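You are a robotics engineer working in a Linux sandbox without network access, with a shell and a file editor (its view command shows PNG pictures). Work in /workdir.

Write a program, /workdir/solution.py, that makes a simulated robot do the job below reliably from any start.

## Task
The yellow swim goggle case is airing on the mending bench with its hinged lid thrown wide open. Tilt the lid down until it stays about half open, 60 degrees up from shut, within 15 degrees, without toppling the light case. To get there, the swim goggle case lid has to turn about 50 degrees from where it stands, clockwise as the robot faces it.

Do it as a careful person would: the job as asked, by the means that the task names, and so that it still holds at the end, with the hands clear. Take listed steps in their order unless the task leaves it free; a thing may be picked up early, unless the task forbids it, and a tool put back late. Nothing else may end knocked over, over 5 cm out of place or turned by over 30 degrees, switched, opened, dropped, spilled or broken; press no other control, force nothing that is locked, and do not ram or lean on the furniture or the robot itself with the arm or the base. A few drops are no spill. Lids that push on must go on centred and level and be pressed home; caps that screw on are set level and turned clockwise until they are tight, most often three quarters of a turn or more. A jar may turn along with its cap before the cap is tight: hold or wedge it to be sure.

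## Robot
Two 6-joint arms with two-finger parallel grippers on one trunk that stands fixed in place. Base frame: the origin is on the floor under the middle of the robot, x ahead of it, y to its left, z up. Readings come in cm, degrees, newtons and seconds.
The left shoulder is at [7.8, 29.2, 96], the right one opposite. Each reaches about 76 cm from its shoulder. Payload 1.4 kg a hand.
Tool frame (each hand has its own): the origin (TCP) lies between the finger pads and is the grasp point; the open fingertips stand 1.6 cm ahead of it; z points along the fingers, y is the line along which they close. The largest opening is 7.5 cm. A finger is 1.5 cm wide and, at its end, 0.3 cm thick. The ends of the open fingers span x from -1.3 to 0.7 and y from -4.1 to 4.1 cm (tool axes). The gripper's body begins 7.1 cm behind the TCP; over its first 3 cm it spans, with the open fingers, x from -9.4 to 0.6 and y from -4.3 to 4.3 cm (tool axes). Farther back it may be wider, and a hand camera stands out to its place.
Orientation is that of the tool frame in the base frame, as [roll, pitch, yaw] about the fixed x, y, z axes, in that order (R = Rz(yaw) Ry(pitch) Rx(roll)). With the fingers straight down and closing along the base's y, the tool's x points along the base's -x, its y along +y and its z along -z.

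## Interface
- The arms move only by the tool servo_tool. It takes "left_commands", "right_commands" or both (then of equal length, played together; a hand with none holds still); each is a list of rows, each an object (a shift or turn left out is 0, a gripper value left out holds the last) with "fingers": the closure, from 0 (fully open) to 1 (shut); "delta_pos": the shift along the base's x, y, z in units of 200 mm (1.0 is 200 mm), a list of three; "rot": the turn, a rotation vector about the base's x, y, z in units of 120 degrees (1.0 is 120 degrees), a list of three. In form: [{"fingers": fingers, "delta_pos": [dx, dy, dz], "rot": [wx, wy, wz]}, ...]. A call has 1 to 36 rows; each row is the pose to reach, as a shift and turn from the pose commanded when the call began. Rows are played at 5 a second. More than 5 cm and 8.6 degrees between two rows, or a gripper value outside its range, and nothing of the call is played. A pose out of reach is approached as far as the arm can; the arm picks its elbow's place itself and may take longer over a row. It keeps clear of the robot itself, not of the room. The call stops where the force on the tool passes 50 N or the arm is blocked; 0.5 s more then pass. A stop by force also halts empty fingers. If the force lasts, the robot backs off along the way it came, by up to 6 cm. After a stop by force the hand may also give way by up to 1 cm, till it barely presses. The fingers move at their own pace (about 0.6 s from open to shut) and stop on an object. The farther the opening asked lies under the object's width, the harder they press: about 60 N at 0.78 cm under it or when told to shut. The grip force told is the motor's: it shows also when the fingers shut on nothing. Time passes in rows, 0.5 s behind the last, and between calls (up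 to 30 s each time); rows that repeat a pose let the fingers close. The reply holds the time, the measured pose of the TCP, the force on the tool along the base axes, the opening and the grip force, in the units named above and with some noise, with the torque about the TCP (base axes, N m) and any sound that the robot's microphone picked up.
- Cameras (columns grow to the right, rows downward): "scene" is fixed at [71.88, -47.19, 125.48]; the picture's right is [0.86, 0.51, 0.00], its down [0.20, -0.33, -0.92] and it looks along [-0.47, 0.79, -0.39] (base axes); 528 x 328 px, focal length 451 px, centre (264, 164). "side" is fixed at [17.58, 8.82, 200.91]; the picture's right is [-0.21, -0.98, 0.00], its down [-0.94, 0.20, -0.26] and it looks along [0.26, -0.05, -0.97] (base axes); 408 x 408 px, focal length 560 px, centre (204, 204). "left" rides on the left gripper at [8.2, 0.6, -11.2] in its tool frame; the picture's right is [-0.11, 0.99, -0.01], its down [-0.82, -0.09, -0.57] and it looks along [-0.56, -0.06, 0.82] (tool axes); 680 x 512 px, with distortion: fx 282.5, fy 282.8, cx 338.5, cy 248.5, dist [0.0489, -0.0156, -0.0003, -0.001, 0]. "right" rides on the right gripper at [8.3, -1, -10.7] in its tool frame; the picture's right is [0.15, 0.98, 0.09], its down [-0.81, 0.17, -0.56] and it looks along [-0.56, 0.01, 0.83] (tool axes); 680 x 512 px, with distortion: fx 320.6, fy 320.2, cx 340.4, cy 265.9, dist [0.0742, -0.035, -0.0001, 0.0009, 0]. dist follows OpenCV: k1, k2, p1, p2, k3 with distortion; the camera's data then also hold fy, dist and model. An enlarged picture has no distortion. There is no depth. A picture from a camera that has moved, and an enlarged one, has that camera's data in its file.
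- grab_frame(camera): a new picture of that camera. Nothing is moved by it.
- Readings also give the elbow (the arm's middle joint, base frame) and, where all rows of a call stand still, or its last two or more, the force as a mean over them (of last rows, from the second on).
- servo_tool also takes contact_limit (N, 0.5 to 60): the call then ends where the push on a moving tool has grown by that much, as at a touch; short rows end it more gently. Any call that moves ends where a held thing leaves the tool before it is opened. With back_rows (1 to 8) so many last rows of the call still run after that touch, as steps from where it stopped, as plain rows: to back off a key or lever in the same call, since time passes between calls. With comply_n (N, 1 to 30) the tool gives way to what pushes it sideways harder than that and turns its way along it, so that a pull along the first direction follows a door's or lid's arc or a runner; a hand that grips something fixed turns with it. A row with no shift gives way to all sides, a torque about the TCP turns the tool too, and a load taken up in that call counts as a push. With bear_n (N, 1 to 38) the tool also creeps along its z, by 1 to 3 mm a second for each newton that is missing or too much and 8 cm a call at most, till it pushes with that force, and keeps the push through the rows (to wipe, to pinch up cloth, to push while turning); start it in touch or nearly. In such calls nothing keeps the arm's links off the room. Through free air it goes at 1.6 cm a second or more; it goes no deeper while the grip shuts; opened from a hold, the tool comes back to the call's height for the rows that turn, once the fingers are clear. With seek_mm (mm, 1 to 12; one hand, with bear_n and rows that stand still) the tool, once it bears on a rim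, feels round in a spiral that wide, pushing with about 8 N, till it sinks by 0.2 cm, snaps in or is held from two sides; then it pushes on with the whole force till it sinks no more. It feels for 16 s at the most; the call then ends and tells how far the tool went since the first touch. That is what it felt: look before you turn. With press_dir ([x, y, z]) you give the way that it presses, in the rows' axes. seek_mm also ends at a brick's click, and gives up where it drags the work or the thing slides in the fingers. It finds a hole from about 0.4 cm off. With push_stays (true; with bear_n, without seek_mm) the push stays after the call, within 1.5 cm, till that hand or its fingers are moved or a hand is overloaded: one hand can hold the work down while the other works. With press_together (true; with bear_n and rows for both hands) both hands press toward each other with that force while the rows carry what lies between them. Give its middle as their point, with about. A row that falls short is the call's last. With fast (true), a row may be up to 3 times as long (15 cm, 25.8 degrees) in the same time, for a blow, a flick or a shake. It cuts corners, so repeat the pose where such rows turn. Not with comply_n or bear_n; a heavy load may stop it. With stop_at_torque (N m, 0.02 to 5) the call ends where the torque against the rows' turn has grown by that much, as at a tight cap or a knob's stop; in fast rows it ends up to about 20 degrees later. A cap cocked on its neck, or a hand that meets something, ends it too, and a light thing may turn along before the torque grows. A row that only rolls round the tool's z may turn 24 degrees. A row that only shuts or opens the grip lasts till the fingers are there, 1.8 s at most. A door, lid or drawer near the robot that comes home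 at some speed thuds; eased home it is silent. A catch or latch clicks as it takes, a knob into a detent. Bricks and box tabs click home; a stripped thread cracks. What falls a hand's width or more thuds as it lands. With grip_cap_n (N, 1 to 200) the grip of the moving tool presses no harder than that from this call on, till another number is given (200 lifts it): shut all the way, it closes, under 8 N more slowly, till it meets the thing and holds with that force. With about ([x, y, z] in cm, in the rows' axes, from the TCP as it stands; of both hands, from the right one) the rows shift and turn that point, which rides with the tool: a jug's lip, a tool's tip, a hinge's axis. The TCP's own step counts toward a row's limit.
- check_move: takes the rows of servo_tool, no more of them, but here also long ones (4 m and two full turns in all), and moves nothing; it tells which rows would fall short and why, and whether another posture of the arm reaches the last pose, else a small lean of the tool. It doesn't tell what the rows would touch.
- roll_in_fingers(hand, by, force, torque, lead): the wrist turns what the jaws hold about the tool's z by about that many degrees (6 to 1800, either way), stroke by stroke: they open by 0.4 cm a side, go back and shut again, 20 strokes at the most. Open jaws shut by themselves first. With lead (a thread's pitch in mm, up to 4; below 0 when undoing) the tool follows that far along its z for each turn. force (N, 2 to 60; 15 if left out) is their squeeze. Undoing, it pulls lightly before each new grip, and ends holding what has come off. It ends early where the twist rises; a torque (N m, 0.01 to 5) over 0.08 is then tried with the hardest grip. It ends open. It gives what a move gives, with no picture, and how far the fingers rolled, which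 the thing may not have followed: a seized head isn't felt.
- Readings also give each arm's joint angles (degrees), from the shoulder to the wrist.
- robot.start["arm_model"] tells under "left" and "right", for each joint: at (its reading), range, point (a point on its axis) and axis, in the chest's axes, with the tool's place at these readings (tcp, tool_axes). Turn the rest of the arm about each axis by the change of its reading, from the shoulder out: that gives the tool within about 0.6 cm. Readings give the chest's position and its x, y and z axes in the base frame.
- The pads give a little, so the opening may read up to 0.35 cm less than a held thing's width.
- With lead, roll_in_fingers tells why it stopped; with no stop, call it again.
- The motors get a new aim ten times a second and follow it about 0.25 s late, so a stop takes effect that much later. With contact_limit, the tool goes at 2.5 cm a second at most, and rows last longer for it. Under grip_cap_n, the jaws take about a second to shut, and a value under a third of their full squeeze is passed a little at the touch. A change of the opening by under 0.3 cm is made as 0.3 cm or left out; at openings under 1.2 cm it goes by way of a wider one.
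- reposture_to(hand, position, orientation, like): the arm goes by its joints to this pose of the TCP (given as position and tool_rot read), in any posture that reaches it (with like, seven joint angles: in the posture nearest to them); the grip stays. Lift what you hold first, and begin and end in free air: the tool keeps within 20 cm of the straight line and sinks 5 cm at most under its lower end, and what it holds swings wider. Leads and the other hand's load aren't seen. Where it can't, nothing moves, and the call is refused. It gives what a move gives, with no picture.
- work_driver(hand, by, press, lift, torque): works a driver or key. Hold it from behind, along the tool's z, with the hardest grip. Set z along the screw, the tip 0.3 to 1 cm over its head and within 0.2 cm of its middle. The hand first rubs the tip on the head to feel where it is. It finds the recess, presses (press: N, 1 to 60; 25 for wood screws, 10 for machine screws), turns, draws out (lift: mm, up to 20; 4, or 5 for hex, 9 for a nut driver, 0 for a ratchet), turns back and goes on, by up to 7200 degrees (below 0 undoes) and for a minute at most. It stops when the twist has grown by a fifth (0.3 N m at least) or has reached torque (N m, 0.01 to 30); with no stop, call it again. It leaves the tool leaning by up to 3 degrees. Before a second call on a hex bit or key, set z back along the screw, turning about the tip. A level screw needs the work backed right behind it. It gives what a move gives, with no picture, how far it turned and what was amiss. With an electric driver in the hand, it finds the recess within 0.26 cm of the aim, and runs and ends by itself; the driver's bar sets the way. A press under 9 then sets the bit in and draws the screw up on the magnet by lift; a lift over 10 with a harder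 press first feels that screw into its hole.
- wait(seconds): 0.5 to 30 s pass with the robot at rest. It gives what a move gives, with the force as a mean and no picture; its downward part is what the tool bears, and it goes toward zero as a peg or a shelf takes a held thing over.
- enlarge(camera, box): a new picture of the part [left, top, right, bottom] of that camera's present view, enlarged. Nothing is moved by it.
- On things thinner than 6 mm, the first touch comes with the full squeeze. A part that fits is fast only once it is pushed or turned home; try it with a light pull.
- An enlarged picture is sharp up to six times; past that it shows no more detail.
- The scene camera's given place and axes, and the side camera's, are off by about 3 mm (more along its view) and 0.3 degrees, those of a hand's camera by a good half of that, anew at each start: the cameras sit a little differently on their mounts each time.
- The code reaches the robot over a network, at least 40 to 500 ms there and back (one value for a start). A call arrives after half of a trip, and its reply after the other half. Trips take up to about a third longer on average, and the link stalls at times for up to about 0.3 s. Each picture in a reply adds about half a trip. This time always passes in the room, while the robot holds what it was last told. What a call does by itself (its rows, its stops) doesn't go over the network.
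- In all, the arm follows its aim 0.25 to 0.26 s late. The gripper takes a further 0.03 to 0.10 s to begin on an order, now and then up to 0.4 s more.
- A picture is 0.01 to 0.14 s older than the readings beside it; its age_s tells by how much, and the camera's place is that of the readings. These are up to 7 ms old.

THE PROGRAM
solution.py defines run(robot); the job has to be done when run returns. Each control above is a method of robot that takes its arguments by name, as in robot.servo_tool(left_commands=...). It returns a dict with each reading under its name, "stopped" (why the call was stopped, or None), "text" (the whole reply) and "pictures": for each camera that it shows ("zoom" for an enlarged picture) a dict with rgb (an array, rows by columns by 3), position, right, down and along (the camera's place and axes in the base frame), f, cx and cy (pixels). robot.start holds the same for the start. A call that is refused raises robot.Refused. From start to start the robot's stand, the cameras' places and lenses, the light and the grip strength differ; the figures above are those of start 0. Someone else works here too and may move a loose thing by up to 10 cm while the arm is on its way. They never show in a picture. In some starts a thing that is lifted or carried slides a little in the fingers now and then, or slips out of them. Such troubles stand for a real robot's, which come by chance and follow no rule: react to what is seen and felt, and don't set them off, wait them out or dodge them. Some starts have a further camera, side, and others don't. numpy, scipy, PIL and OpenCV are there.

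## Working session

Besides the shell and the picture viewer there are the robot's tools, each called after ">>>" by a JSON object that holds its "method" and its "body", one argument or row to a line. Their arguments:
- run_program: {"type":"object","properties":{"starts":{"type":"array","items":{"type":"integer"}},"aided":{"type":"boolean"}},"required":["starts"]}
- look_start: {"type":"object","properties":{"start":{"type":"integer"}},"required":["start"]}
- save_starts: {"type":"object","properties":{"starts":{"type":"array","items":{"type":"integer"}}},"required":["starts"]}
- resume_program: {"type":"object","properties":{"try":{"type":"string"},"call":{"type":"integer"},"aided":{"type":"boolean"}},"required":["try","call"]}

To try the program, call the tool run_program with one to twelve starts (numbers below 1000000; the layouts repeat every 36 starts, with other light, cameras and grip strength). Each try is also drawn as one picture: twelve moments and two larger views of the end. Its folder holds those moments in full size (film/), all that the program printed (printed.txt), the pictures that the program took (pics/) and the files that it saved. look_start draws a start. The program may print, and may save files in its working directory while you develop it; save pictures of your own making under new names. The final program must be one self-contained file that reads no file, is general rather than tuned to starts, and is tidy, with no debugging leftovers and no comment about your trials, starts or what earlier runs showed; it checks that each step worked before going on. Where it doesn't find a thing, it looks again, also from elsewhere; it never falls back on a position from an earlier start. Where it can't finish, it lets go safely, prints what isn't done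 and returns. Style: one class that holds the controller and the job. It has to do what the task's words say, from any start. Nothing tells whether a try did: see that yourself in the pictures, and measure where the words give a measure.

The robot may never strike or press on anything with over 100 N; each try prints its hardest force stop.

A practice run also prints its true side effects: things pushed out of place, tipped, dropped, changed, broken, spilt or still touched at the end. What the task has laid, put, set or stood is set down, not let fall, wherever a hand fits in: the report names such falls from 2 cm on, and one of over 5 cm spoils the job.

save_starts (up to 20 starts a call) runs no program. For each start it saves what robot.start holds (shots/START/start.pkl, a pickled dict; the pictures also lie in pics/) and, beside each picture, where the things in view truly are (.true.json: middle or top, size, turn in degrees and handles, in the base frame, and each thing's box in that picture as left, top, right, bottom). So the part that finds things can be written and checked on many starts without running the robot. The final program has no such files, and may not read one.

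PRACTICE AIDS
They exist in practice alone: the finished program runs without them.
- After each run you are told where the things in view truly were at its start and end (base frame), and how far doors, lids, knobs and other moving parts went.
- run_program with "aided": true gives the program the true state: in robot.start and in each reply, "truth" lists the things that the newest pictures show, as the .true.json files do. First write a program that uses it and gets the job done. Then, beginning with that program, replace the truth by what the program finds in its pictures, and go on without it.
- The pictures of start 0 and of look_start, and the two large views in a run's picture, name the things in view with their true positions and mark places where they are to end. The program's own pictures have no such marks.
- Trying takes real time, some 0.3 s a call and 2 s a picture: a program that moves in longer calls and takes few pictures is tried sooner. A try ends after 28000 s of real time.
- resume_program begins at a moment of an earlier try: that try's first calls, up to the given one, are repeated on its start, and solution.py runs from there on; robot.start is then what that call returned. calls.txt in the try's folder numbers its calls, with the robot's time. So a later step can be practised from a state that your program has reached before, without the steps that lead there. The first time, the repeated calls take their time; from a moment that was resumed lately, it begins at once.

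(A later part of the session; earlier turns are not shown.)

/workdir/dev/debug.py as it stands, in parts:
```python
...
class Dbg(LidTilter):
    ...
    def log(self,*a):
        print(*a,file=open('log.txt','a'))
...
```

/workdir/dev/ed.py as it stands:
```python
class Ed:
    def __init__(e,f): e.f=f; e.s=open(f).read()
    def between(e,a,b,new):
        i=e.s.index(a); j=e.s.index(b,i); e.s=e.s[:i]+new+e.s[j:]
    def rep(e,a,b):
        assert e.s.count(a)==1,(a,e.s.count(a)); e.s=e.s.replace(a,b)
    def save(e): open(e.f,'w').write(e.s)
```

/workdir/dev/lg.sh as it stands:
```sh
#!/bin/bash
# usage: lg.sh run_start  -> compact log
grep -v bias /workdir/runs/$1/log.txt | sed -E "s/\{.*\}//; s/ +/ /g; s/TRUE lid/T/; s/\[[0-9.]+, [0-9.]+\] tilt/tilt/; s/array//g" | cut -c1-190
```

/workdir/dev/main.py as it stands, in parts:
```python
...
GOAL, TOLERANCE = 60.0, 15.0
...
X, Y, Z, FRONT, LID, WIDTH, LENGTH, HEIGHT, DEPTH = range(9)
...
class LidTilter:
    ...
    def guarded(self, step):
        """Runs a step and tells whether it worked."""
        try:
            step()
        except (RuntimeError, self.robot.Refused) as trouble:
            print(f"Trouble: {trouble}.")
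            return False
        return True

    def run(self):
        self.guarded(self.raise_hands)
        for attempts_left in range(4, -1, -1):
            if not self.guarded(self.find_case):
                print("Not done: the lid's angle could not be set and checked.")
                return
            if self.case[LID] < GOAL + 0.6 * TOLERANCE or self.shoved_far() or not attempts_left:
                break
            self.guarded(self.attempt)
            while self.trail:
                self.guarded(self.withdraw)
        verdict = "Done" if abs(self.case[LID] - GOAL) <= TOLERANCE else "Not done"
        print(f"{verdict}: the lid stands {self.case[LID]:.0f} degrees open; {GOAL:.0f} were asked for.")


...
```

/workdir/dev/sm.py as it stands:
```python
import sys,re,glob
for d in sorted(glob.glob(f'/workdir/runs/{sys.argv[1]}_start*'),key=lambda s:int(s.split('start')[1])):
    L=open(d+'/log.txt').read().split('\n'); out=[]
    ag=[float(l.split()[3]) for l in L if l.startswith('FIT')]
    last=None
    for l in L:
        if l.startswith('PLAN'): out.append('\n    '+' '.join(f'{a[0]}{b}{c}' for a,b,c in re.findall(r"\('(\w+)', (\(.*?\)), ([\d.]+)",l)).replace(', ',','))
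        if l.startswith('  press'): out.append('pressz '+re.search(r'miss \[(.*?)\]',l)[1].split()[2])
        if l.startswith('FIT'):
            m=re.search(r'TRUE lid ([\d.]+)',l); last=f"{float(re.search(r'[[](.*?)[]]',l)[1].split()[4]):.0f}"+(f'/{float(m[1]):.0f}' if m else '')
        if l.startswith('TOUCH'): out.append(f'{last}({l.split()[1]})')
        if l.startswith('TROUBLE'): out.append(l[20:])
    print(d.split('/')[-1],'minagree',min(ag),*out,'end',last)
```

>>> {"method": "run_program", "body": {
  "starts": [37,116,43,45,46,47,49,52,53,54],
  "aided": true
}}

```text
start 37: the program ran to its end; ended at 150 s after 102 calls; force stops 0; side effects: none; picture: runs/017_start37/film.png
truly, at the start (base frame, cm): swim goggle case lid middle [62.8, -10.5, 99.6], turned to 110.0 degrees (shut 0.0, open 110.0); body lotion bottle middle [50.4, -22.8, 100.6], turned -60.0 degrees; body lotion pump middle [50.0, -23.0, 110.2], slid to -0.0 (shut 0.0, open 1.3); bubble bath bottle middle [55.6, 9.7, 100.6], turned 16.0 degrees; bubble bath flip lid middle [55.7, 9.6, 108.3], turned to -0.0 degrees (shut 0.0, open 150.0); thread spool middle [67.2, -32.4, 96.1], turned 149.0 degrees; swim goggle case middle [66.5, -6.3, 95.5], turned 140.0 degrees; thread spool middle [71.0, -22.2, 96.1], turned 138.0 degrees; size tab middle [71.0, -10.0, 93.4], turned -104.0 degrees
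truly, at the end (base frame, cm): swim goggle case lid middle [64.3, -8.7, 101.0], turned to 64.4 degrees (shut 0.0, open 110.0); body lotion pump middle [50.0, -23.0, 110.2], slid to -0.0 (shut 0.0, open 1.3); body lotion bottle middle [50.4, -22.8, 100.6], turned -60.0 degrees; bubble bath flip lid middle [55.7, 9.6, 108.3], turned to -0.0 degrees (shut 0.0, open 150.0); bubble bath bottle middle [55.6, 9.7, 100.6], turned 16.0 degrees
truly, parts that move: swim goggle case lid turns from 0 (shut) to 110 (open) degrees: 110 at the start, 64.4 to 110 on the way, 64.4 at the end; body lotion pump slides from 0 (shut) to 13 (open) mm: -0 at the start, -0 to -0 on the way, -0 at the end; bubble bath flip lid turns from 0 (shut) to 150 (open) degrees: -0 at the start, -0 to -0 on the way, -0 at the end; stitch count dial turns from 0 (shut) to 90 (open) degrees: 0 at the start, 0 to 0 on the way, 0 at the end; shuttle cover turns from 0 (shut) to 80 (open) degrees: -0 at the start, -0 to -0 on the way, -0 at the end; sewing machine power switch turns from -10 (shut) to 10 (open) degrees: -10 at the start, -10 to -10 on the way, -10 at the end
Done: the lid stands 67 degrees open; 60 were asked for.

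start 116: the program ran to its end; ended at 273 s after 174 calls; force stops 0; side effects: none; picture: runs/017_start116/film.png
truly, at the start (base frame, cm): swim goggle case lid middle [58.2, 8.3, 104.4], turned to 110.0 degrees (shut 0.0, open 110.0); fabric dye box middle [58.6, 31.6, 107.0], turned -128.0 degrees; vinegar bottle middle [55.2, -18.7, 111.5], turned 125.0 degrees; swim goggle case middle [63.1, 6.3, 100.4], turned 68.0 degrees
truly, at the end (base frame, cm): swim goggle case lid middle [60.3, 7.7, 105.7], turned to 64.8 degrees (shut 0.0, open 110.0); vinegar bottle middle [55.2, -18.7, 111.5], turned 125.0 degrees; fabric dye box middle [58.6, 31.6, 107.0], turned -128.0 degrees; dry shampoo can middle [69.0, -16.8, 109.2], turned -68.0 degrees; swim goggle case middle [63.2, 6.5, 100.4], turned 67.0 degrees
truly, parts that move: swim goggle case lid turns from 0 (shut) to 110 (open) degrees: 110 at the start, 64.4 to 110 on the way, 64.8 at the end; stitch count dial turns from 0 (shut) to 90 (open) degrees: 0 at the start, 0 to 0 on the way, 0 at the end; sewing machine power switch turns from -10 (shut) to 10 (open) degrees: -10 at the start, -10 to -10 on the way, -10 at the end; sewing machine run switch turns from -10 (shut) to 10 (open) degrees: -10 at the start, -10 to -10 on the way, -10 at the end
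Done: the lid stands 67 degrees open; 60 were asked for.

start 43: the program ran to its end; ended at 112 s after 101 calls; force stops 0; side effects: none; picture: runs/017_start43/film.png
truly, at the start (base frame, cm): swim goggle case lid middle [63.5, -1.2, 102.7], turned to 103.7 degrees (shut 0.0, open 110.0); vinegar bottle middle [59.6, -21.8, 109.1], turned -88.0 degrees; swim goggle case middle [67.0, 2.7, 98.4], turned 139.0 degrees
truly, at the end (base frame, cm): swim goggle case lid middle [65.1, 0.5, 103.7], turned to 59.4 degrees (shut 0.0, open 110.0); vinegar bottle middle [59.6, -21.8, 109.1], turned -88.0 degrees
truly, parts that move: swim goggle case lid turns from 0 (shut) to 110 (open) degrees: 103.7 at the start, 59.4 to 103.8 on the way, 59.4 at the end; hand soap pump slides from 0 (shut) to 13 (open) mm: -0 at the start, -0 to -0 on the way, -0 at the end; shuttle cover turns from 0 (shut) to 80 (open) degrees: -0 at the start, -0 to -0 on the way, -0 at the end; stitch count dial turns from 0 (shut) to 90 (open) degrees: 0 at the start, 0 to 0 on the way, 0 at the end; sewing machine power switch turns from -10 (shut) to 10 (open) degrees: -10 at the start, -10 to -10 on the way, -10 at the end
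Done: the lid stands 61 degrees open; 60 were asked for.

start 45: the program ran to its end; ended at 131 s after 102 calls; force stops 0; side effects: none; picture: runs/017_start45/film.png
truly, at the start (base frame, cm): swim goggle case lid middle [57.3, 3.8, 99.3], turned to 110.0 degrees (shut 0.0, open 110.0); shower gel bottle middle [52.6, 24.2, 102.1], turned 139.0 degrees; shower gel flip lid middle [52.6, 24.2, 111.3], turned to -0.0 degrees (shut 0.0, open 150.0); thread spool middle [65.7, -21.9, 96.1], turned -179.0 degrees; sewing tape measure middle [68.9, -35.7, 94.2], turned -162.0 degrees; swim goggle case middle [62.5, 2.8, 95.3], turned 80.0 degrees; size tab middle [70.8, -11.7, 93.5], turned -152.0 degrees; iron-on patch middle [74.1, 39.5, 93.5], turned 141.0 degrees
truly, at the end (base frame, cm): swim goggle case lid middle [59.8, 3.0, 100.5], turned to 62.9 degrees (shut 0.0, open 110.0); shower gel flip lid middle [52.6, 24.2, 111.3], turned to -0.0 degrees (shut 0.0, open 150.0); shower gel bottle middle [52.6, 24.2, 102.1], turned 139.0 degrees; thread spool middle [65.7, -21.9, 96.1], turned -179.0 degrees
truly, parts that move: swim goggle case lid turns from 0 (shut) to 110 (open) degrees: 110 at the start, 62.9 to 110 on the way, 62.9 at the end; shower gel flip lid turns from 0 (shut) to 150 (open) degrees: -0 at the start, -0 to -0 on the way, -0 at the end; stitch count dial turns from 0 (shut) to 90 (open) degrees: 0 at the start, 0 to 0 on the way, 0 at the end; sewing machine power switch turns from -10 (shut) to 10 (open) degrees: -10 at the start, -10 to -10 on the way, -10 at the end; sewing machine run switch turns from -10 (shut) to 10 (open) degrees: -10 at the start, -10 to -10 on the way, -10 at the end; shuttle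 cover turns from 0 (shut) to 80 (open) degrees: -0 at the start, -0 to -0 on the way, -0 at the end
Done: the lid stands 63 degrees open; 60 were asked for.

start 46: the program ran to its end; ended at 121 s after 102 calls; force stops 0; side effects: none; picture: runs/017_start46/film.png
truly, at the start (base frame, cm): swim goggle case lid middle [61.0, 4.0, 94.0], turned to 104.5 degrees (shut 0.0, open 110.0); roll-on deodorant middle [59.3, 26.7, 92.4], turned -129.0 degrees; swim goggle case middle [65.7, 6.7, 89.5], turned 121.0 degrees; thread spool middle [75.6, -24.1, 90.0], turned 172.0 degrees; sewing tape measure middle [77.1, -36.3, 88.2], turned -140.0 degrees; size tab middle [77.7, -10.0, 87.5], turned -62.0 degrees; iron-on patch middle [81.3, 42.2, 87.5], turned 170.0 degrees; thread spool middle [81.1, -17.4, 90.0], turned -178.0 degrees
truly, at the end (base frame, cm): swim goggle case lid middle [62.8, 5.1, 95.1], turned to 65.1 degrees (shut 0.0, open 110.0); roll-on deodorant middle [59.3, 26.7, 92.4], turned -129.0 degrees
truly, parts that move: swim goggle case lid turns from 0 (shut) to 110 (open) degrees: 104.5 at the start, 65.1 to 104.7 on the way, 65.1 at the end; shuttle cover turns from 0 (shut) to 80 (open) degrees: -0 at the start, -0 to -0 on the way, -0 at the end; stitch count dial turns from 0 (shut) to 90 (open) degrees: 0 at the start, 0 to 0 on the way, 0 at the end; thread tension dial turns from 0 (shut) to 180 (open) degrees: 90 at the start, 90 to 90 on the way, 90 at the end; needle bar slides from 0 (shut) to 15 (open) mm: -0 at the start, -0 to -0 on the way, -0 at the end; sewing machine power switch turns from -10 (shut) to 10 (open) degrees: -10 at the start, -10 to -10 on the way, -10 at the end
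Done: the lid stands 65 degrees open; 60 were asked for.

start 47: the program ran to its end; ended at 120 s after 106 calls; force stops 0; side effects: none; picture: runs/017_start47/film.png
truly, at the start (base frame, cm): swim goggle case lid middle [61.2, 7.2, 104.3], turned to 110.0 degrees (shut 0.0, open 110.0); swim goggle case middle [66.6, 9.1, 100.0], turned 110.0 degrees
truly, at the end (base frame, cm): swim goggle case lid middle [64.2, 8.2, 105.6], turned to 52.7 degrees (shut 0.0, open 110.0); swim goggle case middle [66.7, 9.1, 100.0], turned 109.0 degrees
truly, parts that move: swim goggle case lid turns from 0 (shut) to 110 (open) degrees: 110 at the start, 52.7 to 110 on the way, 52.7 at the end; shuttle cover turns from 0 (shut) to 80 (open) degrees: -0 at the start, -0 to -0 on the way, -0 at the end; stitch count dial turns from 0 (shut) to 90 (open) degrees: 0 at the start, 0 to 0 on the way, 0 at the end; thread tension dial turns from 0 (shut) to 180 (open) degrees: 90 at the start, 90 to 90 on the way, 90 at the end; sewing machine power switch turns from -10 (shut) to 10 (open) degrees: -10 at the start, -10 to -10 on the way, -10 at the end; needle bar slides from 0 (shut) to 15 (open) mm: -0 at the start, -0 to -0 on the way, -0 at the end; sewing machine run switch turns from -10 (shut) to 10 (open) degrees: -10 at the start, -10 to -10 on the way, -10 at the end
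Done: the lid stands 53 degrees open; 60 were asked for.

start 49: the program ran to its end; ended at 108 s after 102 calls; force stops 0; side effects: none; picture: runs/017_start49/film.png
truly, at the start (base frame, cm): swim goggle case lid middle [60.3, -0.4, 85.3], turned to 110.0 degrees (shut 0.0, open 110.0); insoles box middle [62.5, 19.0, 85.3], turned -39.0 degrees; swim goggle case middle [65.2, -1.0, 81.6], turned 84.0 degrees
truly, at the end (base frame, cm): swim goggle case lid middle [62.5, -0.6, 86.5], turned to 61.5 degrees (shut 0.0, open 110.0)
truly, parts that move: swim goggle case lid turns from 0 (shut) to 110 (open) degrees: 110 at the start, 61.5 to 110 on the way, 61.5 at the end; stitch count dial turns from 0 (shut) to 90 (open) degrees: 0 at the start, 0 to 0 on the way, 0 at the end; sewing machine power switch turns from -10 (shut) to 10 (open) degrees: -10 at the start, -10 to -10 on the way, -10 at the end; sewing machine run switch turns from -10 (shut) to 10 (open) degrees: -10 at the start, -10 to -10 on the way, -10 at the end; shuttle cover turns from 0 (shut) to 80 (open) degrees: -0 at the start, -0 to -0 on the way, -0 at the end
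Done: the lid stands 62 degrees open; 60 were asked for.

start 52: the program ran to its end; ended at 112 s after 106 calls; force stops 0; side effects: none; picture: runs/017_start52/film.png
truly, at the start (base frame, cm): swim goggle case lid middle [47.6, -10.6, 83.1], turned to 101.6 degrees (shut 0.0, open 110.0); swim goggle case middle [51.3, -7.6, 79.0], turned 129.0 degrees; thread spool middle [57.4, -26.0, 79.4], turned 170.0 degrees; softener bottle middle [55.7, 14.1, 86.0], turned 118.0 degrees; thread spool middle [62.9, -22.0, 79.4], turned -175.0 degrees; sewing tape measure middle [61.8, -33.1, 77.8], turned -130.0 degrees; empty bobbin middle [66.1, -27.8, 77.7], turned 144.0 degrees; coat button middle [65.4, -9.1, 77.3], turned 179.0 degrees; coat button middle [66.0, -5.6, 77.3], turned -159.0 degrees; size tab middle [70.9, -15.5, 77.2], turned -110.0 degrees; empty bobbin middle [71.2, -26.4, 77.7], turned 168.0 degrees; lint roller middle [62.2, -48.3, 79.6], turned -129.0 degrees
truly, at the end (base frame, cm): swim goggle case lid middle [49.3, -9.5, 83.9], turned to 60.5 degrees (shut 0.0, open 110.0)
truly, parts that move: swim goggle case lid turns from 0 (shut) to 110 (open) degrees: 101.6 at the start, 60.5 to 101.8 on the way, 60.5 at the end; shuttle cover turns from 0 (shut) to 80 (open) degrees: -0 at the start, -0 to -0 on the way, -0 at the end; stitch count dial turns from 0 (shut) to 90 (open) degrees: 0 at the start, 0 to 0 on the way, 0 at the end; sewing machine power switch turns from -10 (shut) to 10 (open) degrees: -10 at the start, -10 to -10 on the way, -10 at the end; sewing machine run switch turns from -10 (shut) to 10 (open) degrees: -10 at the start, -10 to -10 on the way, -10 at the end
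Done: the lid stands 62 degrees open; 60 were asked for.

start 53: the program ran to its end; ended at 117 s after 101 calls; force stops 0; side effects: none; picture: runs/017_start53/film.png
truly, at the start (base frame, cm): swim goggle case lid middle [45.5, 8.9, 93.4], turned to 110.0 degrees (shut 0.0, open 110.0); swim goggle case middle [50.9, 9.7, 89.3], turned 99.0 degrees; bubble bath bottle middle [57.2, -8.9, 94.4], turned 60.0 degrees; bubble bath flip lid middle [57.3, -8.9, 101.9], turned to -0.0 degrees (shut 0.0, open 150.0); iron-on patch middle [64.5, 46.6, 87.5], turned 160.0 degrees; thread spool middle [65.8, -10.2, 89.9], turned 134.0 degrees; cocktail napkin middle [72.5, 26.5, 87.4], its own corners [[62.5, 35.7, 87.4], [63.2, 17.1, 87.4], [81.9, 17.6, 87.4], [81.2, 36.3, 87.5]], 100% lying open; coat button middle [68.6, 11.3, 87.5], turned -130.0 degrees
truly, at the end (base frame, cm): swim goggle case lid middle [47.9, 9.3, 94.7], turned to 61.5 degrees (shut 0.0, open 110.0); bubble bath flip lid middle [57.3, -8.9, 101.9], turned to -0.0 degrees (shut 0.0, open 150.0); swim goggle case middle [50.8, 9.7, 89.3], turned 99.0 degrees; bubble bath bottle middle [57.2, -8.9, 94.4], turned 60.0 degrees
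truly, parts that move: swim goggle case lid turns from 0 (shut) to 110 (open) degrees: 110 at the start, 61.5 to 110 on the way, 61.5 at the end; bubble bath flip lid turns from 0 (shut) to 150 (open) degrees: -0 at the start, -0 to -0 on the way, -0 at the end; shuttle cover turns from 0 (shut) to 80 (open) degrees: -0 at the start, -0 to -0 on the way, -0 at the end; stitch count dial turns from 0 (shut) to 90 (open) degrees: 0 at the start, 0 to 0 on the way, 0 at the end; thread tension dial turns from 0 (shut) to 180 (open) degrees: 90 at the start, 90 to 90 on the way, 90 at the end; sewing machine power switch turns from -10 (shut) to 10 (open) degrees: -10 at the start, -10 to -10 on the way, -10 at the end
Done: the lid stands 62 degrees open; 60 were asked for.

start 54: the program ran to its end; ended at 118 s after 106 calls; force stops 0; side effects: none; picture: runs/017_start54/film.png
truly, at the start (base frame, cm): swim goggle case lid middle [57.2, -1.8, 83.4], turned to 110.0 degrees (shut 0.0, open 110.0); wool wash bottle middle [56.8, 15.9, 87.0], turned 70.0 degrees; swim goggle case middle [61.8, -3.6, 79.7], turned 69.0 degrees; thread spool middle [68.7, -12.2, 80.2], turned -144.0 degrees; thread spool middle [68.4, -23.8, 80.2], turned -145.0 degrees; size tab middle [68.3, -1.9, 77.9], turned -147.0 degrees
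truly, at the end (base frame, cm): swim goggle case lid middle [59.5, -2.6, 84.6], turned to 57.9 degrees (shut 0.0, open 110.0)
truly, parts that move: swim goggle case lid turns from 0 (shut) to 110 (open) degrees: 110 at the start, 57.9 to 110 on the way, 57.9 at the end; sewing machine run switch turns from -10 (shut) to 10 (open) degrees: -10 at the start, -10 to -10 on the way, -10 at the end; sewing machine power switch turns from -10 (shut) to 10 (open) degrees: -10 at the start, -10 to -10 on the way, -10 at the end; bobbin winder slides from 0 (shut) to 14 (open) mm: 0 at the start, 0 to 0 on the way, 0 at the end; stitch count dial turns from 0 (shut) to 90 (open) degrees: 0 at the start, 0 to 0 on the way, 0 at the end
Done: the lid stands 59 degrees open; 60 were asked for.
```

```bash
cd /workdir/dev && python3 -W ignore sm.py 017; ./lg.sh 017_start116 | sed -n 12,52p | cut -c1-150; ./lg.sh 017_start47 | grep -A22 -m1 TOUCH | cut -c1-150
```

```text
017_start37 minagree 0.74 
    l(60,26,-30)4.54 r(-30,30,0,0.4)6.21 pressz -0.09 111/110(18.0) 106/106(0.5) 92/91(2.5) 76/75(1.5) 65/64(0.0) end 67/64
017_start43 minagree 0.76 
    l(80,26,-60)0.04 r(-15,30,0,0.4)0.2 pressz -0.4 104/104(21.5) 91/90(6.0) 75/74(4.5) 67/65(3.0) 63/62(2.5) end 61/59
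017_start45 minagree 0.74 
    r(60,26,-75)1.07 l(0,30,0,0.4)0.11 pressz -0.43 111/110(21.0) 100/100(4.5) 80/79(6.0) 68/68(5.5) 63/63(4.5) end 63/63
017_start46 minagree 0.79 
    l(80,38,-45)1.31 r(0,30,0,0.4)0.11 pressz -0.23 106/105(16.0) 101/100(1.5) 88/87(1.5) 73/73(2.5) 65/65(1.5) end 65/65
017_start47 minagree 0.8 
    l(70,20,-60)0.27 r(0,20,-50,0.4)0.17 pressz -0.3 110/110(17.5) 107/107(-3.0) 96/96(-4.0) 80/80(-4.5) 69/68(-7.5) 56/55(-5.5) end 54/53
017_start49 minagree 0.76 
    r(70,26,-45)0.99 l(0,30,0,0.4)0.11 pressz -0.27 113/110(20.5) 103/101(5.0) 83/79(5.5) 67/66(6.0) 63/62(5.0) end 62/62
017_start52 minagree 0.75 
    l(70,26,-90)0.41 r(0,30,0,0.4)0.11 pressz 0.29 102/102(19.5) 101/100(-1.5) 90/89(-2.0) 76/75(-2.5) 66/65(-3.5) 62/60(-3.0) end 62/60
017_start53 minagree 0.78 
    l(80,26,-60)0.04 r(0,30,0,0.4)0.11 pressz 0.04 110/110(18.0) 103/104(-0.5) 83/82(0.5) 69/69(0.5) 63/62(-0.5) end 62/62
017_start54 minagree 0.77 
    r(70,20,-90)0.9 l(0,30,0,0.4)0.11 pressz 0.01 110/110(24.5) 107/107(0.0) 94/92(3.5) 78/76(5.0) 69/66(5.0) 61/58(5.0) end 59/58
017_start116 minagree 0.68 
    r(40,14,-75)4.06 l(15,30,0,0.2)0.42 pressz -0.1 110/110(21.5) 102/102(1.0) 85/82(1.5) 65/68(5.5) 
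    r(30,20,-75)5.13 l(15,30,-50,0.4)0.35 pressz -0.09 68/68(21.5) 65/64(7.0) end 67/65
PLAN [('right', (40, 14, -75), 4.06, ([ 27., 39., 76., -11., 99., 77.])), ('left', (15, 30, 0, 0.2), 0.42, ([19., 15., 91., 15., 74., -9.]))] 12.7
 move 49.0 right [ 35.75 -15.46 123.63] miss [ 0.35 0.3 -0.21] lag [-0. -0.1 -0.3 -0. 0.2 0.3] T 110.0 front -22 [63.1, 6.3] tilt 0
 move 52.6 right [ 38.57 0.65 131.7 ] miss [0.18 0.19 0.01] lag [ 0.3 -0.1 0.5 -0.6 0.3 0.5] T 110.0 front -22 [63.1, 6.3] tilt 0
FIT 4 True 0.81 [ 63.2 6.56 102.28 -22.13 110.61 5.51 1.78 0.75 0.51] T 110.0 front -22 [63.1, 6.3] tilt 0
 move 60.9 right [ 65.8 1.23 109.21] miss [ 0.01 -0.13 -0.17] lag [-0.2 0.8 0.2 -0.4 -0.5 -0.2] T 110.0 front -22 [63.1, 6.3] tilt 0
FIT 5 True 0.71 [ 63.22 6.49 102.27 -22.17 110.66 5.5 1.78 0.75 0.51] T 110.0 front -22 [63.1, 6.3] tilt 0
 move 65.6 right [ 64.93 1.86 103.88] miss [ 0.06 0.12 -0.41] lag [-0.3 -1.2 0.9 -1. -0.4 0.4] T 110.0 front -22 [63.1, 6.3] tilt 0
FIT 6 True 0.78 [ 63.15 6.4 102.28 -22.41 110.73 5.5 1.78 0.75 0.51] T 110.0 front -22 [63.1, 6.3] tilt 0
 move 69.2 right [ 64.78 1.62 104.39] miss [ 0.01 -0.02 0.09] lag [-0.3 -1. 0.8 -0.6 -0.6 -0.3] T 110.0 front -22 [63.1, 6.3] tilt 0
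 press 74.0 right [ 64.83 1.59 102.81] miss [ 0.06 -0.05 -0.1 ] lag [-0.2 1.9 1.4 4.5 -0.1 -0.7] T 110.0 front -22 [63.2, 6.3] tilt 0
FIT 7 True 0.77 [ 63.19 6.43 102.22 -22.26 110.38 5.5 1.78 0.75 0.51] T 110.0 front -22 [63.2, 6.3] tilt 0
 move 78.6 left [ 39.09 19.26 115.13] miss [ 0.14 0.08 -0.34] lag [ 0.1 -0. 0.8 -0.9 -0.1 0.2] T 110.0 front -22 [63.2, 6.3] tilt 0
 move 81.0 left [ 45.76 14.09 107.71] miss [ 0.09 -0.01 -0.35] lag [-0.3 0.4 0.6 -0.6 -0.6 0.1] T 110.0 front -22 [63.2, 6.3] tilt 0
FIT 8 True 0.81 [ 63.19 6.46 102.2 -22.18 110.41 5.49 1.78 0.75 0.51] T 110.0 front -22 [63.2, 6.3] tilt 0
 move 85.0 left [ 50.31 12.35 106.17] miss [-0.04 -0.02 -0.25] lag [ 0.1 0.6 -0.6 -0.5 0.2 0.1] T 110.0 front -22 [63.2, 6.3] tilt 0
FIT 9 True 0.79 [ 63.19 6.45 102.21 -22.25 110.2 5.49 1.78 0.75 0.51] T 110.0 front -22 [63.2, 6.3] tilt 0
 move 90.0 left [ 53.65 9.5 104.53] miss [-0.09 0.06 -0.13] lag [ 0.3 0.7 -0.8 0.1 0.3 0.1] T 110.0 front -22 [63.2, 6.3] tilt 0
FIT 10 True 0.75 [ 63.19 6.43 102.19 -22.05 109.5 5.5 1.78 0.75 0.51] T 110.0 front -22 [63.2, 6.3] tilt 0
TOUCH 21.5
 move 95.2 left [ 55.55 8.51 105.28] miss [-0.03 -0.13 0.1 ] lag [ 0.2 0.6 -0.2 -0. 0.1 0.2] T 101.7 front -22 [63.2, 6.3] tilt 0
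FIT 11 True 0.73 [ 63.18 6.42 102.23 -22. 102.27 5.49 1.78 0.75 0.51] T 101.7 front -22 [63.2, 6.3] tilt 0
TOUCH 1.0
 move 99.9 left [ 56.62 8.2 106.33] miss [-0.05 0.02 -0.12] lag [ 0.2 0.8 -1. 0.8 0.4 0.2] T 82.4 front -22 [63.2, 6.3] tilt 0
FIT 12 True 0.72 [ 63.24 6.37 102.2 -22.6 85.02 5.49 1.78 0.75 0.51] T 82.4 front -22 [63.2, 6.3] tilt 0
TOUCH 1.5
 move 104.5 left [ 57.56 7.84 106.98] miss [ 0.08 -0.05 0.09] lag [ 0.2 0.9 -1. 0.9 0.3 -0.2] T 67.6 front -22 [63.2, 6.3] tilt 0
FIT 13 True 0.76 [ 63.2 6.41 102.19 -22.63 64.89 5.49 1.78 0.75 0.51] T 67.6 front -22 [63.2, 6.3] tilt 0
TOUCH 5.5
 move 111.0 left [ 50.55 12.6 106.47] miss [ 0.02 0.09 -0.03] lag [-0.2 -0.8 0.5 -0.5 -0.4 -0.3] T 67.6 front -22 [63.2, 6.3] tilt 0
 move 112.8 left [ 45.9 14.46 108.55] miss [0.02 0.12 0.05] lag [ 0. -0.7 0.4 0.4 -0.1 -0. ] T 67.6 front -22 [63.2, 6.3] tilt 0
 move 115.2 left [ 38.89 19.43 116.15] miss [-0.27 0.01 0.24] lag [ 0. -0.3 -0.2 -0.1 0.2 -0.4] T 67.6 front -22 [63.2, 6.3] tilt 0
 move 117.6 left [ 30.27 24.36 122.19] miss [-0.16 -0.06 0.07] lag [-0.6 0. -1. 1. -0.5 -0.9] T 67.6 front -22 [63.2, 6.3] tilt 0
 move 121.8 right [ 64.79 1.74 103.86] miss [ 0.02 0.05 -0.66] lag [ 0.2 -1.1 -0.5 0.5 0.2 0.3] T 67.6 front -22 [63.2, 6.3] tilt 0
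 move 124.7 right [ 65.72 2.22 109.25] miss [-0.06 -0.02 0.03] lag [ 0.3 0.9 -0.8 0.5 0.7 -0.1] T 67.6 front -22 [63.2, 6.3] tilt 0
 move 130.9 right [ 38.93 1.3 131.37] miss [-0.03 -0.1 0.15] lag [ 0.4 -0.9 -0.1 0.1 0.6 0.3] T 67.6 front -22 [63.2, 6.3] tilt 0
 move 134.5 right [ 35.94 -14.86 123.55] miss [-0.03 -0.04 0.18] lag [-0.2 -0.8 0.7 0.4 -0.2 -0.2] T 67.6 front -22 [63.2, 6.3] tilt 0
 move 137.9 right [ 32.07 -24.24 120.17] miss [-0.27 -0.07 -0.22] lag [-0.1 -0. -0.1 0.4 -0.1 0. ] T 67.6 front -22 [63.2, 6.3] tilt 0
 move 139.2 left [ 30.6 24.67 122.13] miss [ 0.04 -0.09 -0.15] lag [-0.6 0.6 -1.1 0.9 -0.4 -0.7] T 67.6 front -22 [63.2, 6.3] tilt 0
 move 139.2 right [ 32.23 -23.98 120.05] miss [ 0.34 0.15 -0.22] lag [ 0.4 0. -0.5 0.6 0.6 0.5] T 67.6 front -22 [63.2, 6.3] tilt 0
FIT 14 True 0.81 [ 63.48 6.27 102.16 -22.5 69.19 5.52 1.76 0.76 0.52] T 67.6 front -22 [63.2, 6.3] tilt 0
 move 150.5 left [ 26.1 13.78 123.7 ] miss [0.17 0.1 0.01] lag [ 0.2 -0.2 0.2 -0.1 0. 0.3] T 67.6 front -22 
TOUCH 17.5
 move 71.9 right [ 57.85 8.87 105.46] miss [-0.02 0.03 -0.12] lag [-0.2 0.8 -0.6 0.4 -0.2 -0.5] T 107.1 front 20 [66.6, 9.1] tilt 0
FIT 11 True 0.83 [ 66.58 9.16 102.57 19.38 107.42 5.82 1.8 0.75 0.51] T 107.1 front 20 [66.6, 9.1] tilt 0
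TOUCH -3.0
 move 75.6 right [ 58.54 8.97 106.45] miss [-0.03 -0.08 -0.02] lag [-0.1 0.9 -0.9 0.6 0. -0.3] T 96.1 front 20 [66.6, 9.1] tilt 0
FIT 12 True 0.8 [ 66.6 9.17 102.58 19.56 96.33 5.82 1.8 0.75 0.51] T 96.1 front 20 [66.6, 9.1] tilt 0
TOUCH -4.0
 move 79.8 right [ 59.75 9.48 107.42] miss [-0.05 0. 0.04] lag [-0.2 1.2 -1.3 1. -0.1 -0.1] T 80.0 front 20 [66.6, 9.1] tilt 0
FIT 13 True 0.83 [ 66.59 9.14 102.58 19.46 79.95 5.83 1.79 0.75 0.51] T 80.0 front 20 [66.6, 9.1] tilt 0
TOUCH -4.5
 move 83.6 right [ 60.55 9.68 107.39] miss [-0.05 -0.06 -0.33] lag [-0.1 1.4 -1.9 1.4 0.1 -0.3] T 68.5 front 20 [66.6, 9.1] tilt 0
FIT 14 True 0.81 [ 66.59 9.13 102.58 19.74 68.97 5.83 1.79 0.75 0.52] T 68.5 front 20 [66.6, 9.1] tilt 0
TOUCH -7.5
 move 87.6 right [ 61.37 10.06 107.52] miss [ 0.05 0.08 -0.39] lag [-0.2 1.2 -1.2 1.2 -0.2 -0.4] T 54.6 front 20 [66.6, 9.1] tilt 0
FIT 15 True 0.8 [ 66.6 9.14 102.58 20. 55.77 5.82 1.79 0.75 0.52] T 54.6 front 20 [66.6, 9.1] tilt 0
TOUCH -5.5
 move 94.0 right [ 53.01 7.2 105.25] miss [ 0.04 0.01 -0.26] lag [ 0.1 -1. 0.6 -0.7 0. -0.1] T 52.7 front 20 [66.6, 9.1] tilt 0
 move 95.7 right [ 48.91 4.11 107.48] miss [-0.16 0.05 -0.03] lag [ 0. -0.8 0.5 0.4 -0.1 0.4] T 52.7 front 20 [66.6, 9.1] tilt 0
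 move 98.8 right [ 42.38 -13.06 114.93] miss [-0.08 0.01 0.53] lag [-0.3 -0.4 -0. 0.4 -0.3 -0.2] T 52.7 front 20 [66.6, 9.1] tilt 0
 move 102.0 right [ 31.47 -24.43 121.51] miss [-0.3 -0.05 0.7 ] lag [-0.4 -0.1 0.2 0.5 -0.2 -0.5] T 52.7 front 20 [66.6, 9.1] tilt 0
 move 104.5 left [ 66.34 13.9 104.06] miss [ 0.14 -0.03 -0.95] lag [ 0.1 0.9 -1. 0.9 -0. -0.4] T 52.7 front 19 [66.7, 9.1] tilt 0
 move 107.0 left [ 66.6 18.13 105.68] miss [0.04 0.06 0.04] lag [-0.1 1. -1. 1. -0.4 -0.6] T 52.7 front 19 [66.7, 9.1] tilt 0
 move 110.7 left [ 51.93 27.13 112.44] miss [-0.11 0.06 -0.2 ] lag [-0.1 -1. 0.8 -0.4 -0.5 -0. ] T 52.7 front 19 [66.7, 9.1] tilt 0
```

```bash
cd /workdir/dev && python3 - <<'E'
from ed import Ed
e=Ed('main.py')
e.rep("GOAL + 0.6 * TOLERANCE","GOAL + 0.7 * TOLERANCE")
e.rep("except (RuntimeError, self.robot.Refused) as trouble:","except (RuntimeError, ValueError, cv2.error, self.robot.Refused) as trouble:")
e.save()
E
cat > inject.py <<'E'

_plan=Dbg.plan
def plan(self):
    if not hasattr(self,'injected'):
        k=int(abs(self.case[FRONT])>30)+2*int(self.case[Z]<90)
        self.injected=[(3,-2,0,0),(-5,7,0,20),(0,-9,0,0),(1.2,1.0,0,-10)][k]
        self.case=self.case.copy(); self.case[:4]+=self.injected; self.log('TROUBLE injected      ',self.injected)
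    return _plan(self)
Dbg.plan=plan
E
cd .. && cat dev/main.py dev/debug.py dev/inject.py > solution.py
```

```text
(no output)
```

>>> {"method": "run_program", "body": {
  "starts": [83,79,85,88],
  "aided": true
}}

```text
start 83: the program ran to its end; ended at 138 s after 134 calls; force stops 0; side effects: none; picture: runs/018_start83/film.png
truly, at the start (base frame, cm): swim goggle case lid middle [61.2, 7.2, 104.3], turned to 110.0 degrees (shut 0.0, open 110.0); swim goggle case middle [66.6, 9.1, 100.0], turned 110.0 degrees
truly, at the end (base frame, cm): swim goggle case lid middle [63.8, 8.0, 105.6], turned to 60.5 degrees (shut 0.0, open 110.0); swim goggle case middle [66.7, 9.1, 100.0], turned 110.0 degrees
truly, parts that move: swim goggle case lid turns from 0 (shut) to 110 (open) degrees: 110 at the start, 60.5 to 110 on the way, 60.5 at the end; shuttle cover turns from 0 (shut) to 80 (open) degrees: -0 at the start, -0 to -0 on the way, -0 at the end; stitch count dial turns from 0 (shut) to 90 (open) degrees: 0 at the start, 0 to 0 on the way, 0 at the end; thread tension dial turns from 0 (shut) to 180 (open) degrees: 90 at the start, 90 to 90 on the way, 90 at the end; sewing machine power switch turns from -10 (shut) to 10 (open) degrees: -10 at the start, -10 to -10 on the way, -10 at the end; needle bar slides from 0 (shut) to 15 (open) mm: -0 at the start, -0 to -0 on the way, -0 at the end; sewing machine run switch turns from -10 (shut) to 10 (open) degrees: -10 at the start, -10 to -10 on the way, -10 at the end
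Trouble: the case has moved.
Done: the lid stands 61 degrees open; 60 were asked for.

start 79: the program ran to its end; ended at 200 s after 136 calls; force stops 0; side effects: none; picture: runs/018_start79/film.png
truly, at the start (base frame, cm): swim goggle case lid middle [63.5, -1.2, 102.7], turned to 103.7 degrees (shut 0.0, open 110.0); vinegar bottle middle [59.6, -21.8, 109.1], turned -88.0 degrees; swim goggle case middle [67.0, 2.7, 98.4], turned 139.0 degrees
truly, at the end (base frame, cm): swim goggle case lid middle [65.2, 0.5, 103.7], turned to 59.5 degrees (shut 0.0, open 110.0); vinegar bottle middle [59.6, -21.8, 109.1], turned -88.0 degrees
truly, parts that move: swim goggle case lid turns from 0 (shut) to 110 (open) degrees: 103.7 at the start, 59.5 to 103.8 on the way, 59.5 at the end; hand soap pump slides from 0 (shut) to 13 (open) mm: -0 at the start, -0 to -0 on the way, -0 at the end; shuttle cover turns from 0 (shut) to 80 (open) degrees: -0 at the start, -0 to -0 on the way, -0 at the end; stitch count dial turns from 0 (shut) to 90 (open) degrees: 0 at the start, 0 to 0 on the way, 0 at the end; thread tension dial turns from 0 (shut) to 180 (open) degrees: 90 at the start, 90 to 90 on the way, 90 at the end; sewing machine power switch turns from -10 (shut) to 10 (open) degrees: -10 at the start, -10 to -10 on the way, -10 at the end
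Trouble: the case is no longer where it was.
Done: the lid stands 61 degrees open; 60 were asked for.

start 85: the program ran to its end; ended at 207 s after 135 calls; force stops 0; side effects: none; picture: runs/018_start85/film.png
truly, at the start (base frame, cm): swim goggle case lid middle [60.3, -0.4, 85.3], turned to 110.0 degrees (shut 0.0, open 110.0); swim goggle case middle [65.2, -1.0, 81.6], turned 84.0 degrees; insoles box middle [62.5, 19.0, 85.3], turned -39.0 degrees
truly, at the end (base frame, cm): swim goggle case lid middle [62.6, -0.6, 86.5], turned to 61.6 degrees (shut 0.0, open 110.0)
truly, parts that move: swim goggle case lid turns from 0 (shut) to 110 (open) degrees: 110 at the start, 61.6 to 110 on the way, 61.6 at the end; bobbin winder slides from 0 (shut) to 14 (open) mm: 0 at the start, 0 to 0 on the way, 0 at the end; sewing machine run switch turns from -10 (shut) to 10 (open) degrees: -10 at the start, -10 to -10 on the way, -10 at the end; stitch count dial turns from 0 (shut) to 90 (open) degrees: 0 at the start, 0 to 0 on the way, 0 at the end; sewing machine power switch turns from -10 (shut) to 10 (open) degrees: -10 at the start, -10 to -10 on the way, -10 at the end; shuttle cover turns from 0 (shut) to 80 (open) degrees: -0 at the start, -0 to -0 on the way, -0 at the end
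Trouble: the case is no longer where it was.
Done: the lid stands 62 degrees open; 60 were asked for.

start 88: the program ran to its end; ended at 148 s after 101 calls; force stops 0; side effects: none; picture: runs/018_start88/film.png
truly, at the start (base frame, cm): swim goggle case lid middle [47.6, -10.6, 83.1], turned to 101.6 degrees (shut 0.0, open 110.0); softener bottle middle [55.7, 14.1, 86.0], turned 118.0 degrees; swim goggle case middle [51.3, -7.6, 79.0], turned 129.0 degrees; thread spool middle [57.4, -26.0, 79.4], turned 170.0 degrees; thread spool middle [62.9, -22.0, 79.4], turned -175.0 degrees; sewing tape measure middle [61.8, -33.1, 77.8], turned -130.0 degrees; coat button middle [65.4, -9.1, 77.3], turned 179.0 degrees
truly, at the end (base frame, cm): swim goggle case lid middle [49.1, -9.5, 83.9], turned to 62.4 degrees (shut 0.0, open 110.0)
truly, parts that move: swim goggle case lid turns from 0 (shut) to 110 (open) degrees: 101.6 at the start, 62.4 to 101.7 on the way, 62.4 at the end; stitch count dial turns from 0 (shut) to 90 (open) degrees: 0 at the start, 0 to 0 on the way, 0 at the end; shuttle cover turns from 0 (shut) to 80 (open) degrees: -0 at the start, -0 to -0 on the way, -0 at the end; sewing machine power switch turns from -10 (shut) to 10 (open) degrees: -10 at the start, -10 to -10 on the way, -10 at the end; sewing machine run switch turns from -10 (shut) to 10 (open) degrees: -10 at the start, -10 to -10 on the way, -10 at the end
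Done: the lid stands 64 degrees open; 60 were asked for.
```

```bash
cd /workdir/dev && python3 -W ignore sm.py 018
```

```text
018_start79 minagree 0.17    (-5, 7, 0, 20) 
    l(80,26,-60)0.04 r(-15,30,0,0.4)0.25 ('the case is no longer where it was') 
    l(80,26,-60)0.07 r(-15,30,0,0.4)0.19 pressz -0.29 104/104(22.5) 93/93(6.0) 77/76(4.0) 69/68(2.5) 64/62(0.5) end 61/60
018_start83 minagree 0.81    (3, -2, 0, 0) 
    l(50,14,-75)1.87 r(15,20,50,0.4)0.36 ('the case has moved') 
    l(60,26,-75)0.6 r(15,20,-50,0.4)0.24 pressz -0.21 110/110(16.0) 96/96(6.0) 80/79(5.0) 70/69(4.0) 62/62(3.5) end 61/60
018_start85 minagree 0.34    (0, -9, 0, 0) 
    r(50,26,-90)2.68 l(30,20,-50,0.4)0.45 ('the case is no longer where it was') 
    r(70,26,-45)1.13 l(0,30,0,0.4)0.11 pressz -0.06 110/110(23.0) 100/99(4.0) 81/79(5.5) 68/66(4.5) 64/63(4.0) end 62/62
018_start88 minagree 0.74    (1.2, 1.0, 0, -10) 
    l(60,20,-75)1.64 r(0,30,0,0.4)0.11 pressz -0.09 102/102(24.5) 94/92(6.5) 78/76(6.5) 68/68(6.5) 63/63(5.0) end 64/62
```

```bash
cd /workdir && cp dev/main.py solution.py && cp dev/main.py dev/main_g.py && python3 -m pyflakes solution.py 2>&1 | head; python3 - <<'E'
import ast,re
s=open('/workdir/solution.py').read(); t=ast.parse(s)
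names=[n.name for n in ast.walk(t) if isinstance(n,ast.FunctionDef)]+[x.id for n in t.body if isinstance(n,ast.Assign) for x in ast.walk(n.targets[0]) if isinstance(x,ast.Name)]
print('unused',[n for n in names if len(re.findall(r'\b'+n+r'\b',s))<2],'classes',[n.name for n in t.body if isinstance(n,ast.ClassDef)],'longest',max(map(len,s.split('\n'))))
E
grep -n "truth\|open(\|pickle\|imwrite\|print(\|  # " solution.py | grep -v -- "-----"
```

```text
python3.13: No module named pyflakes
unused ['__init__', 'Z'] classes ['LidTilter'] longest 118
27:SHEEN = 0.08  # glossy edges look pale, so the yellow ends this far inside the outline
28:WOOD = np.array([200.0, 168.0, 126.0])  # the bench top in neutral light
42:STICTION = np.array([0.2, 0.7, 0.45, 0.4, 0.3, 0.3])  # how far a joint rests behind its aim
43:STIFFNESS = np.array([140, 140, 140, 17.5, 17.5, 17.5])  # N cm per degree
441:                weight[view.miss < -0.2] *= 0.4  # glare and things in front make edges inside
691:        for posture in self.tried[hand]:  # a new attempt prefers another way
845:            if angle > before[LID] - 5:  # not yet in touch, so the gap is only an estimate
869:            print(f"Trouble: {trouble}.")
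877:                print("Not done: the lid's angle could not be set and checked.")
885:        print(f"{verdict}: the lid stands {self.case[LID]:.0f} degrees open; {GOAL:.0f} were asked for.")
```

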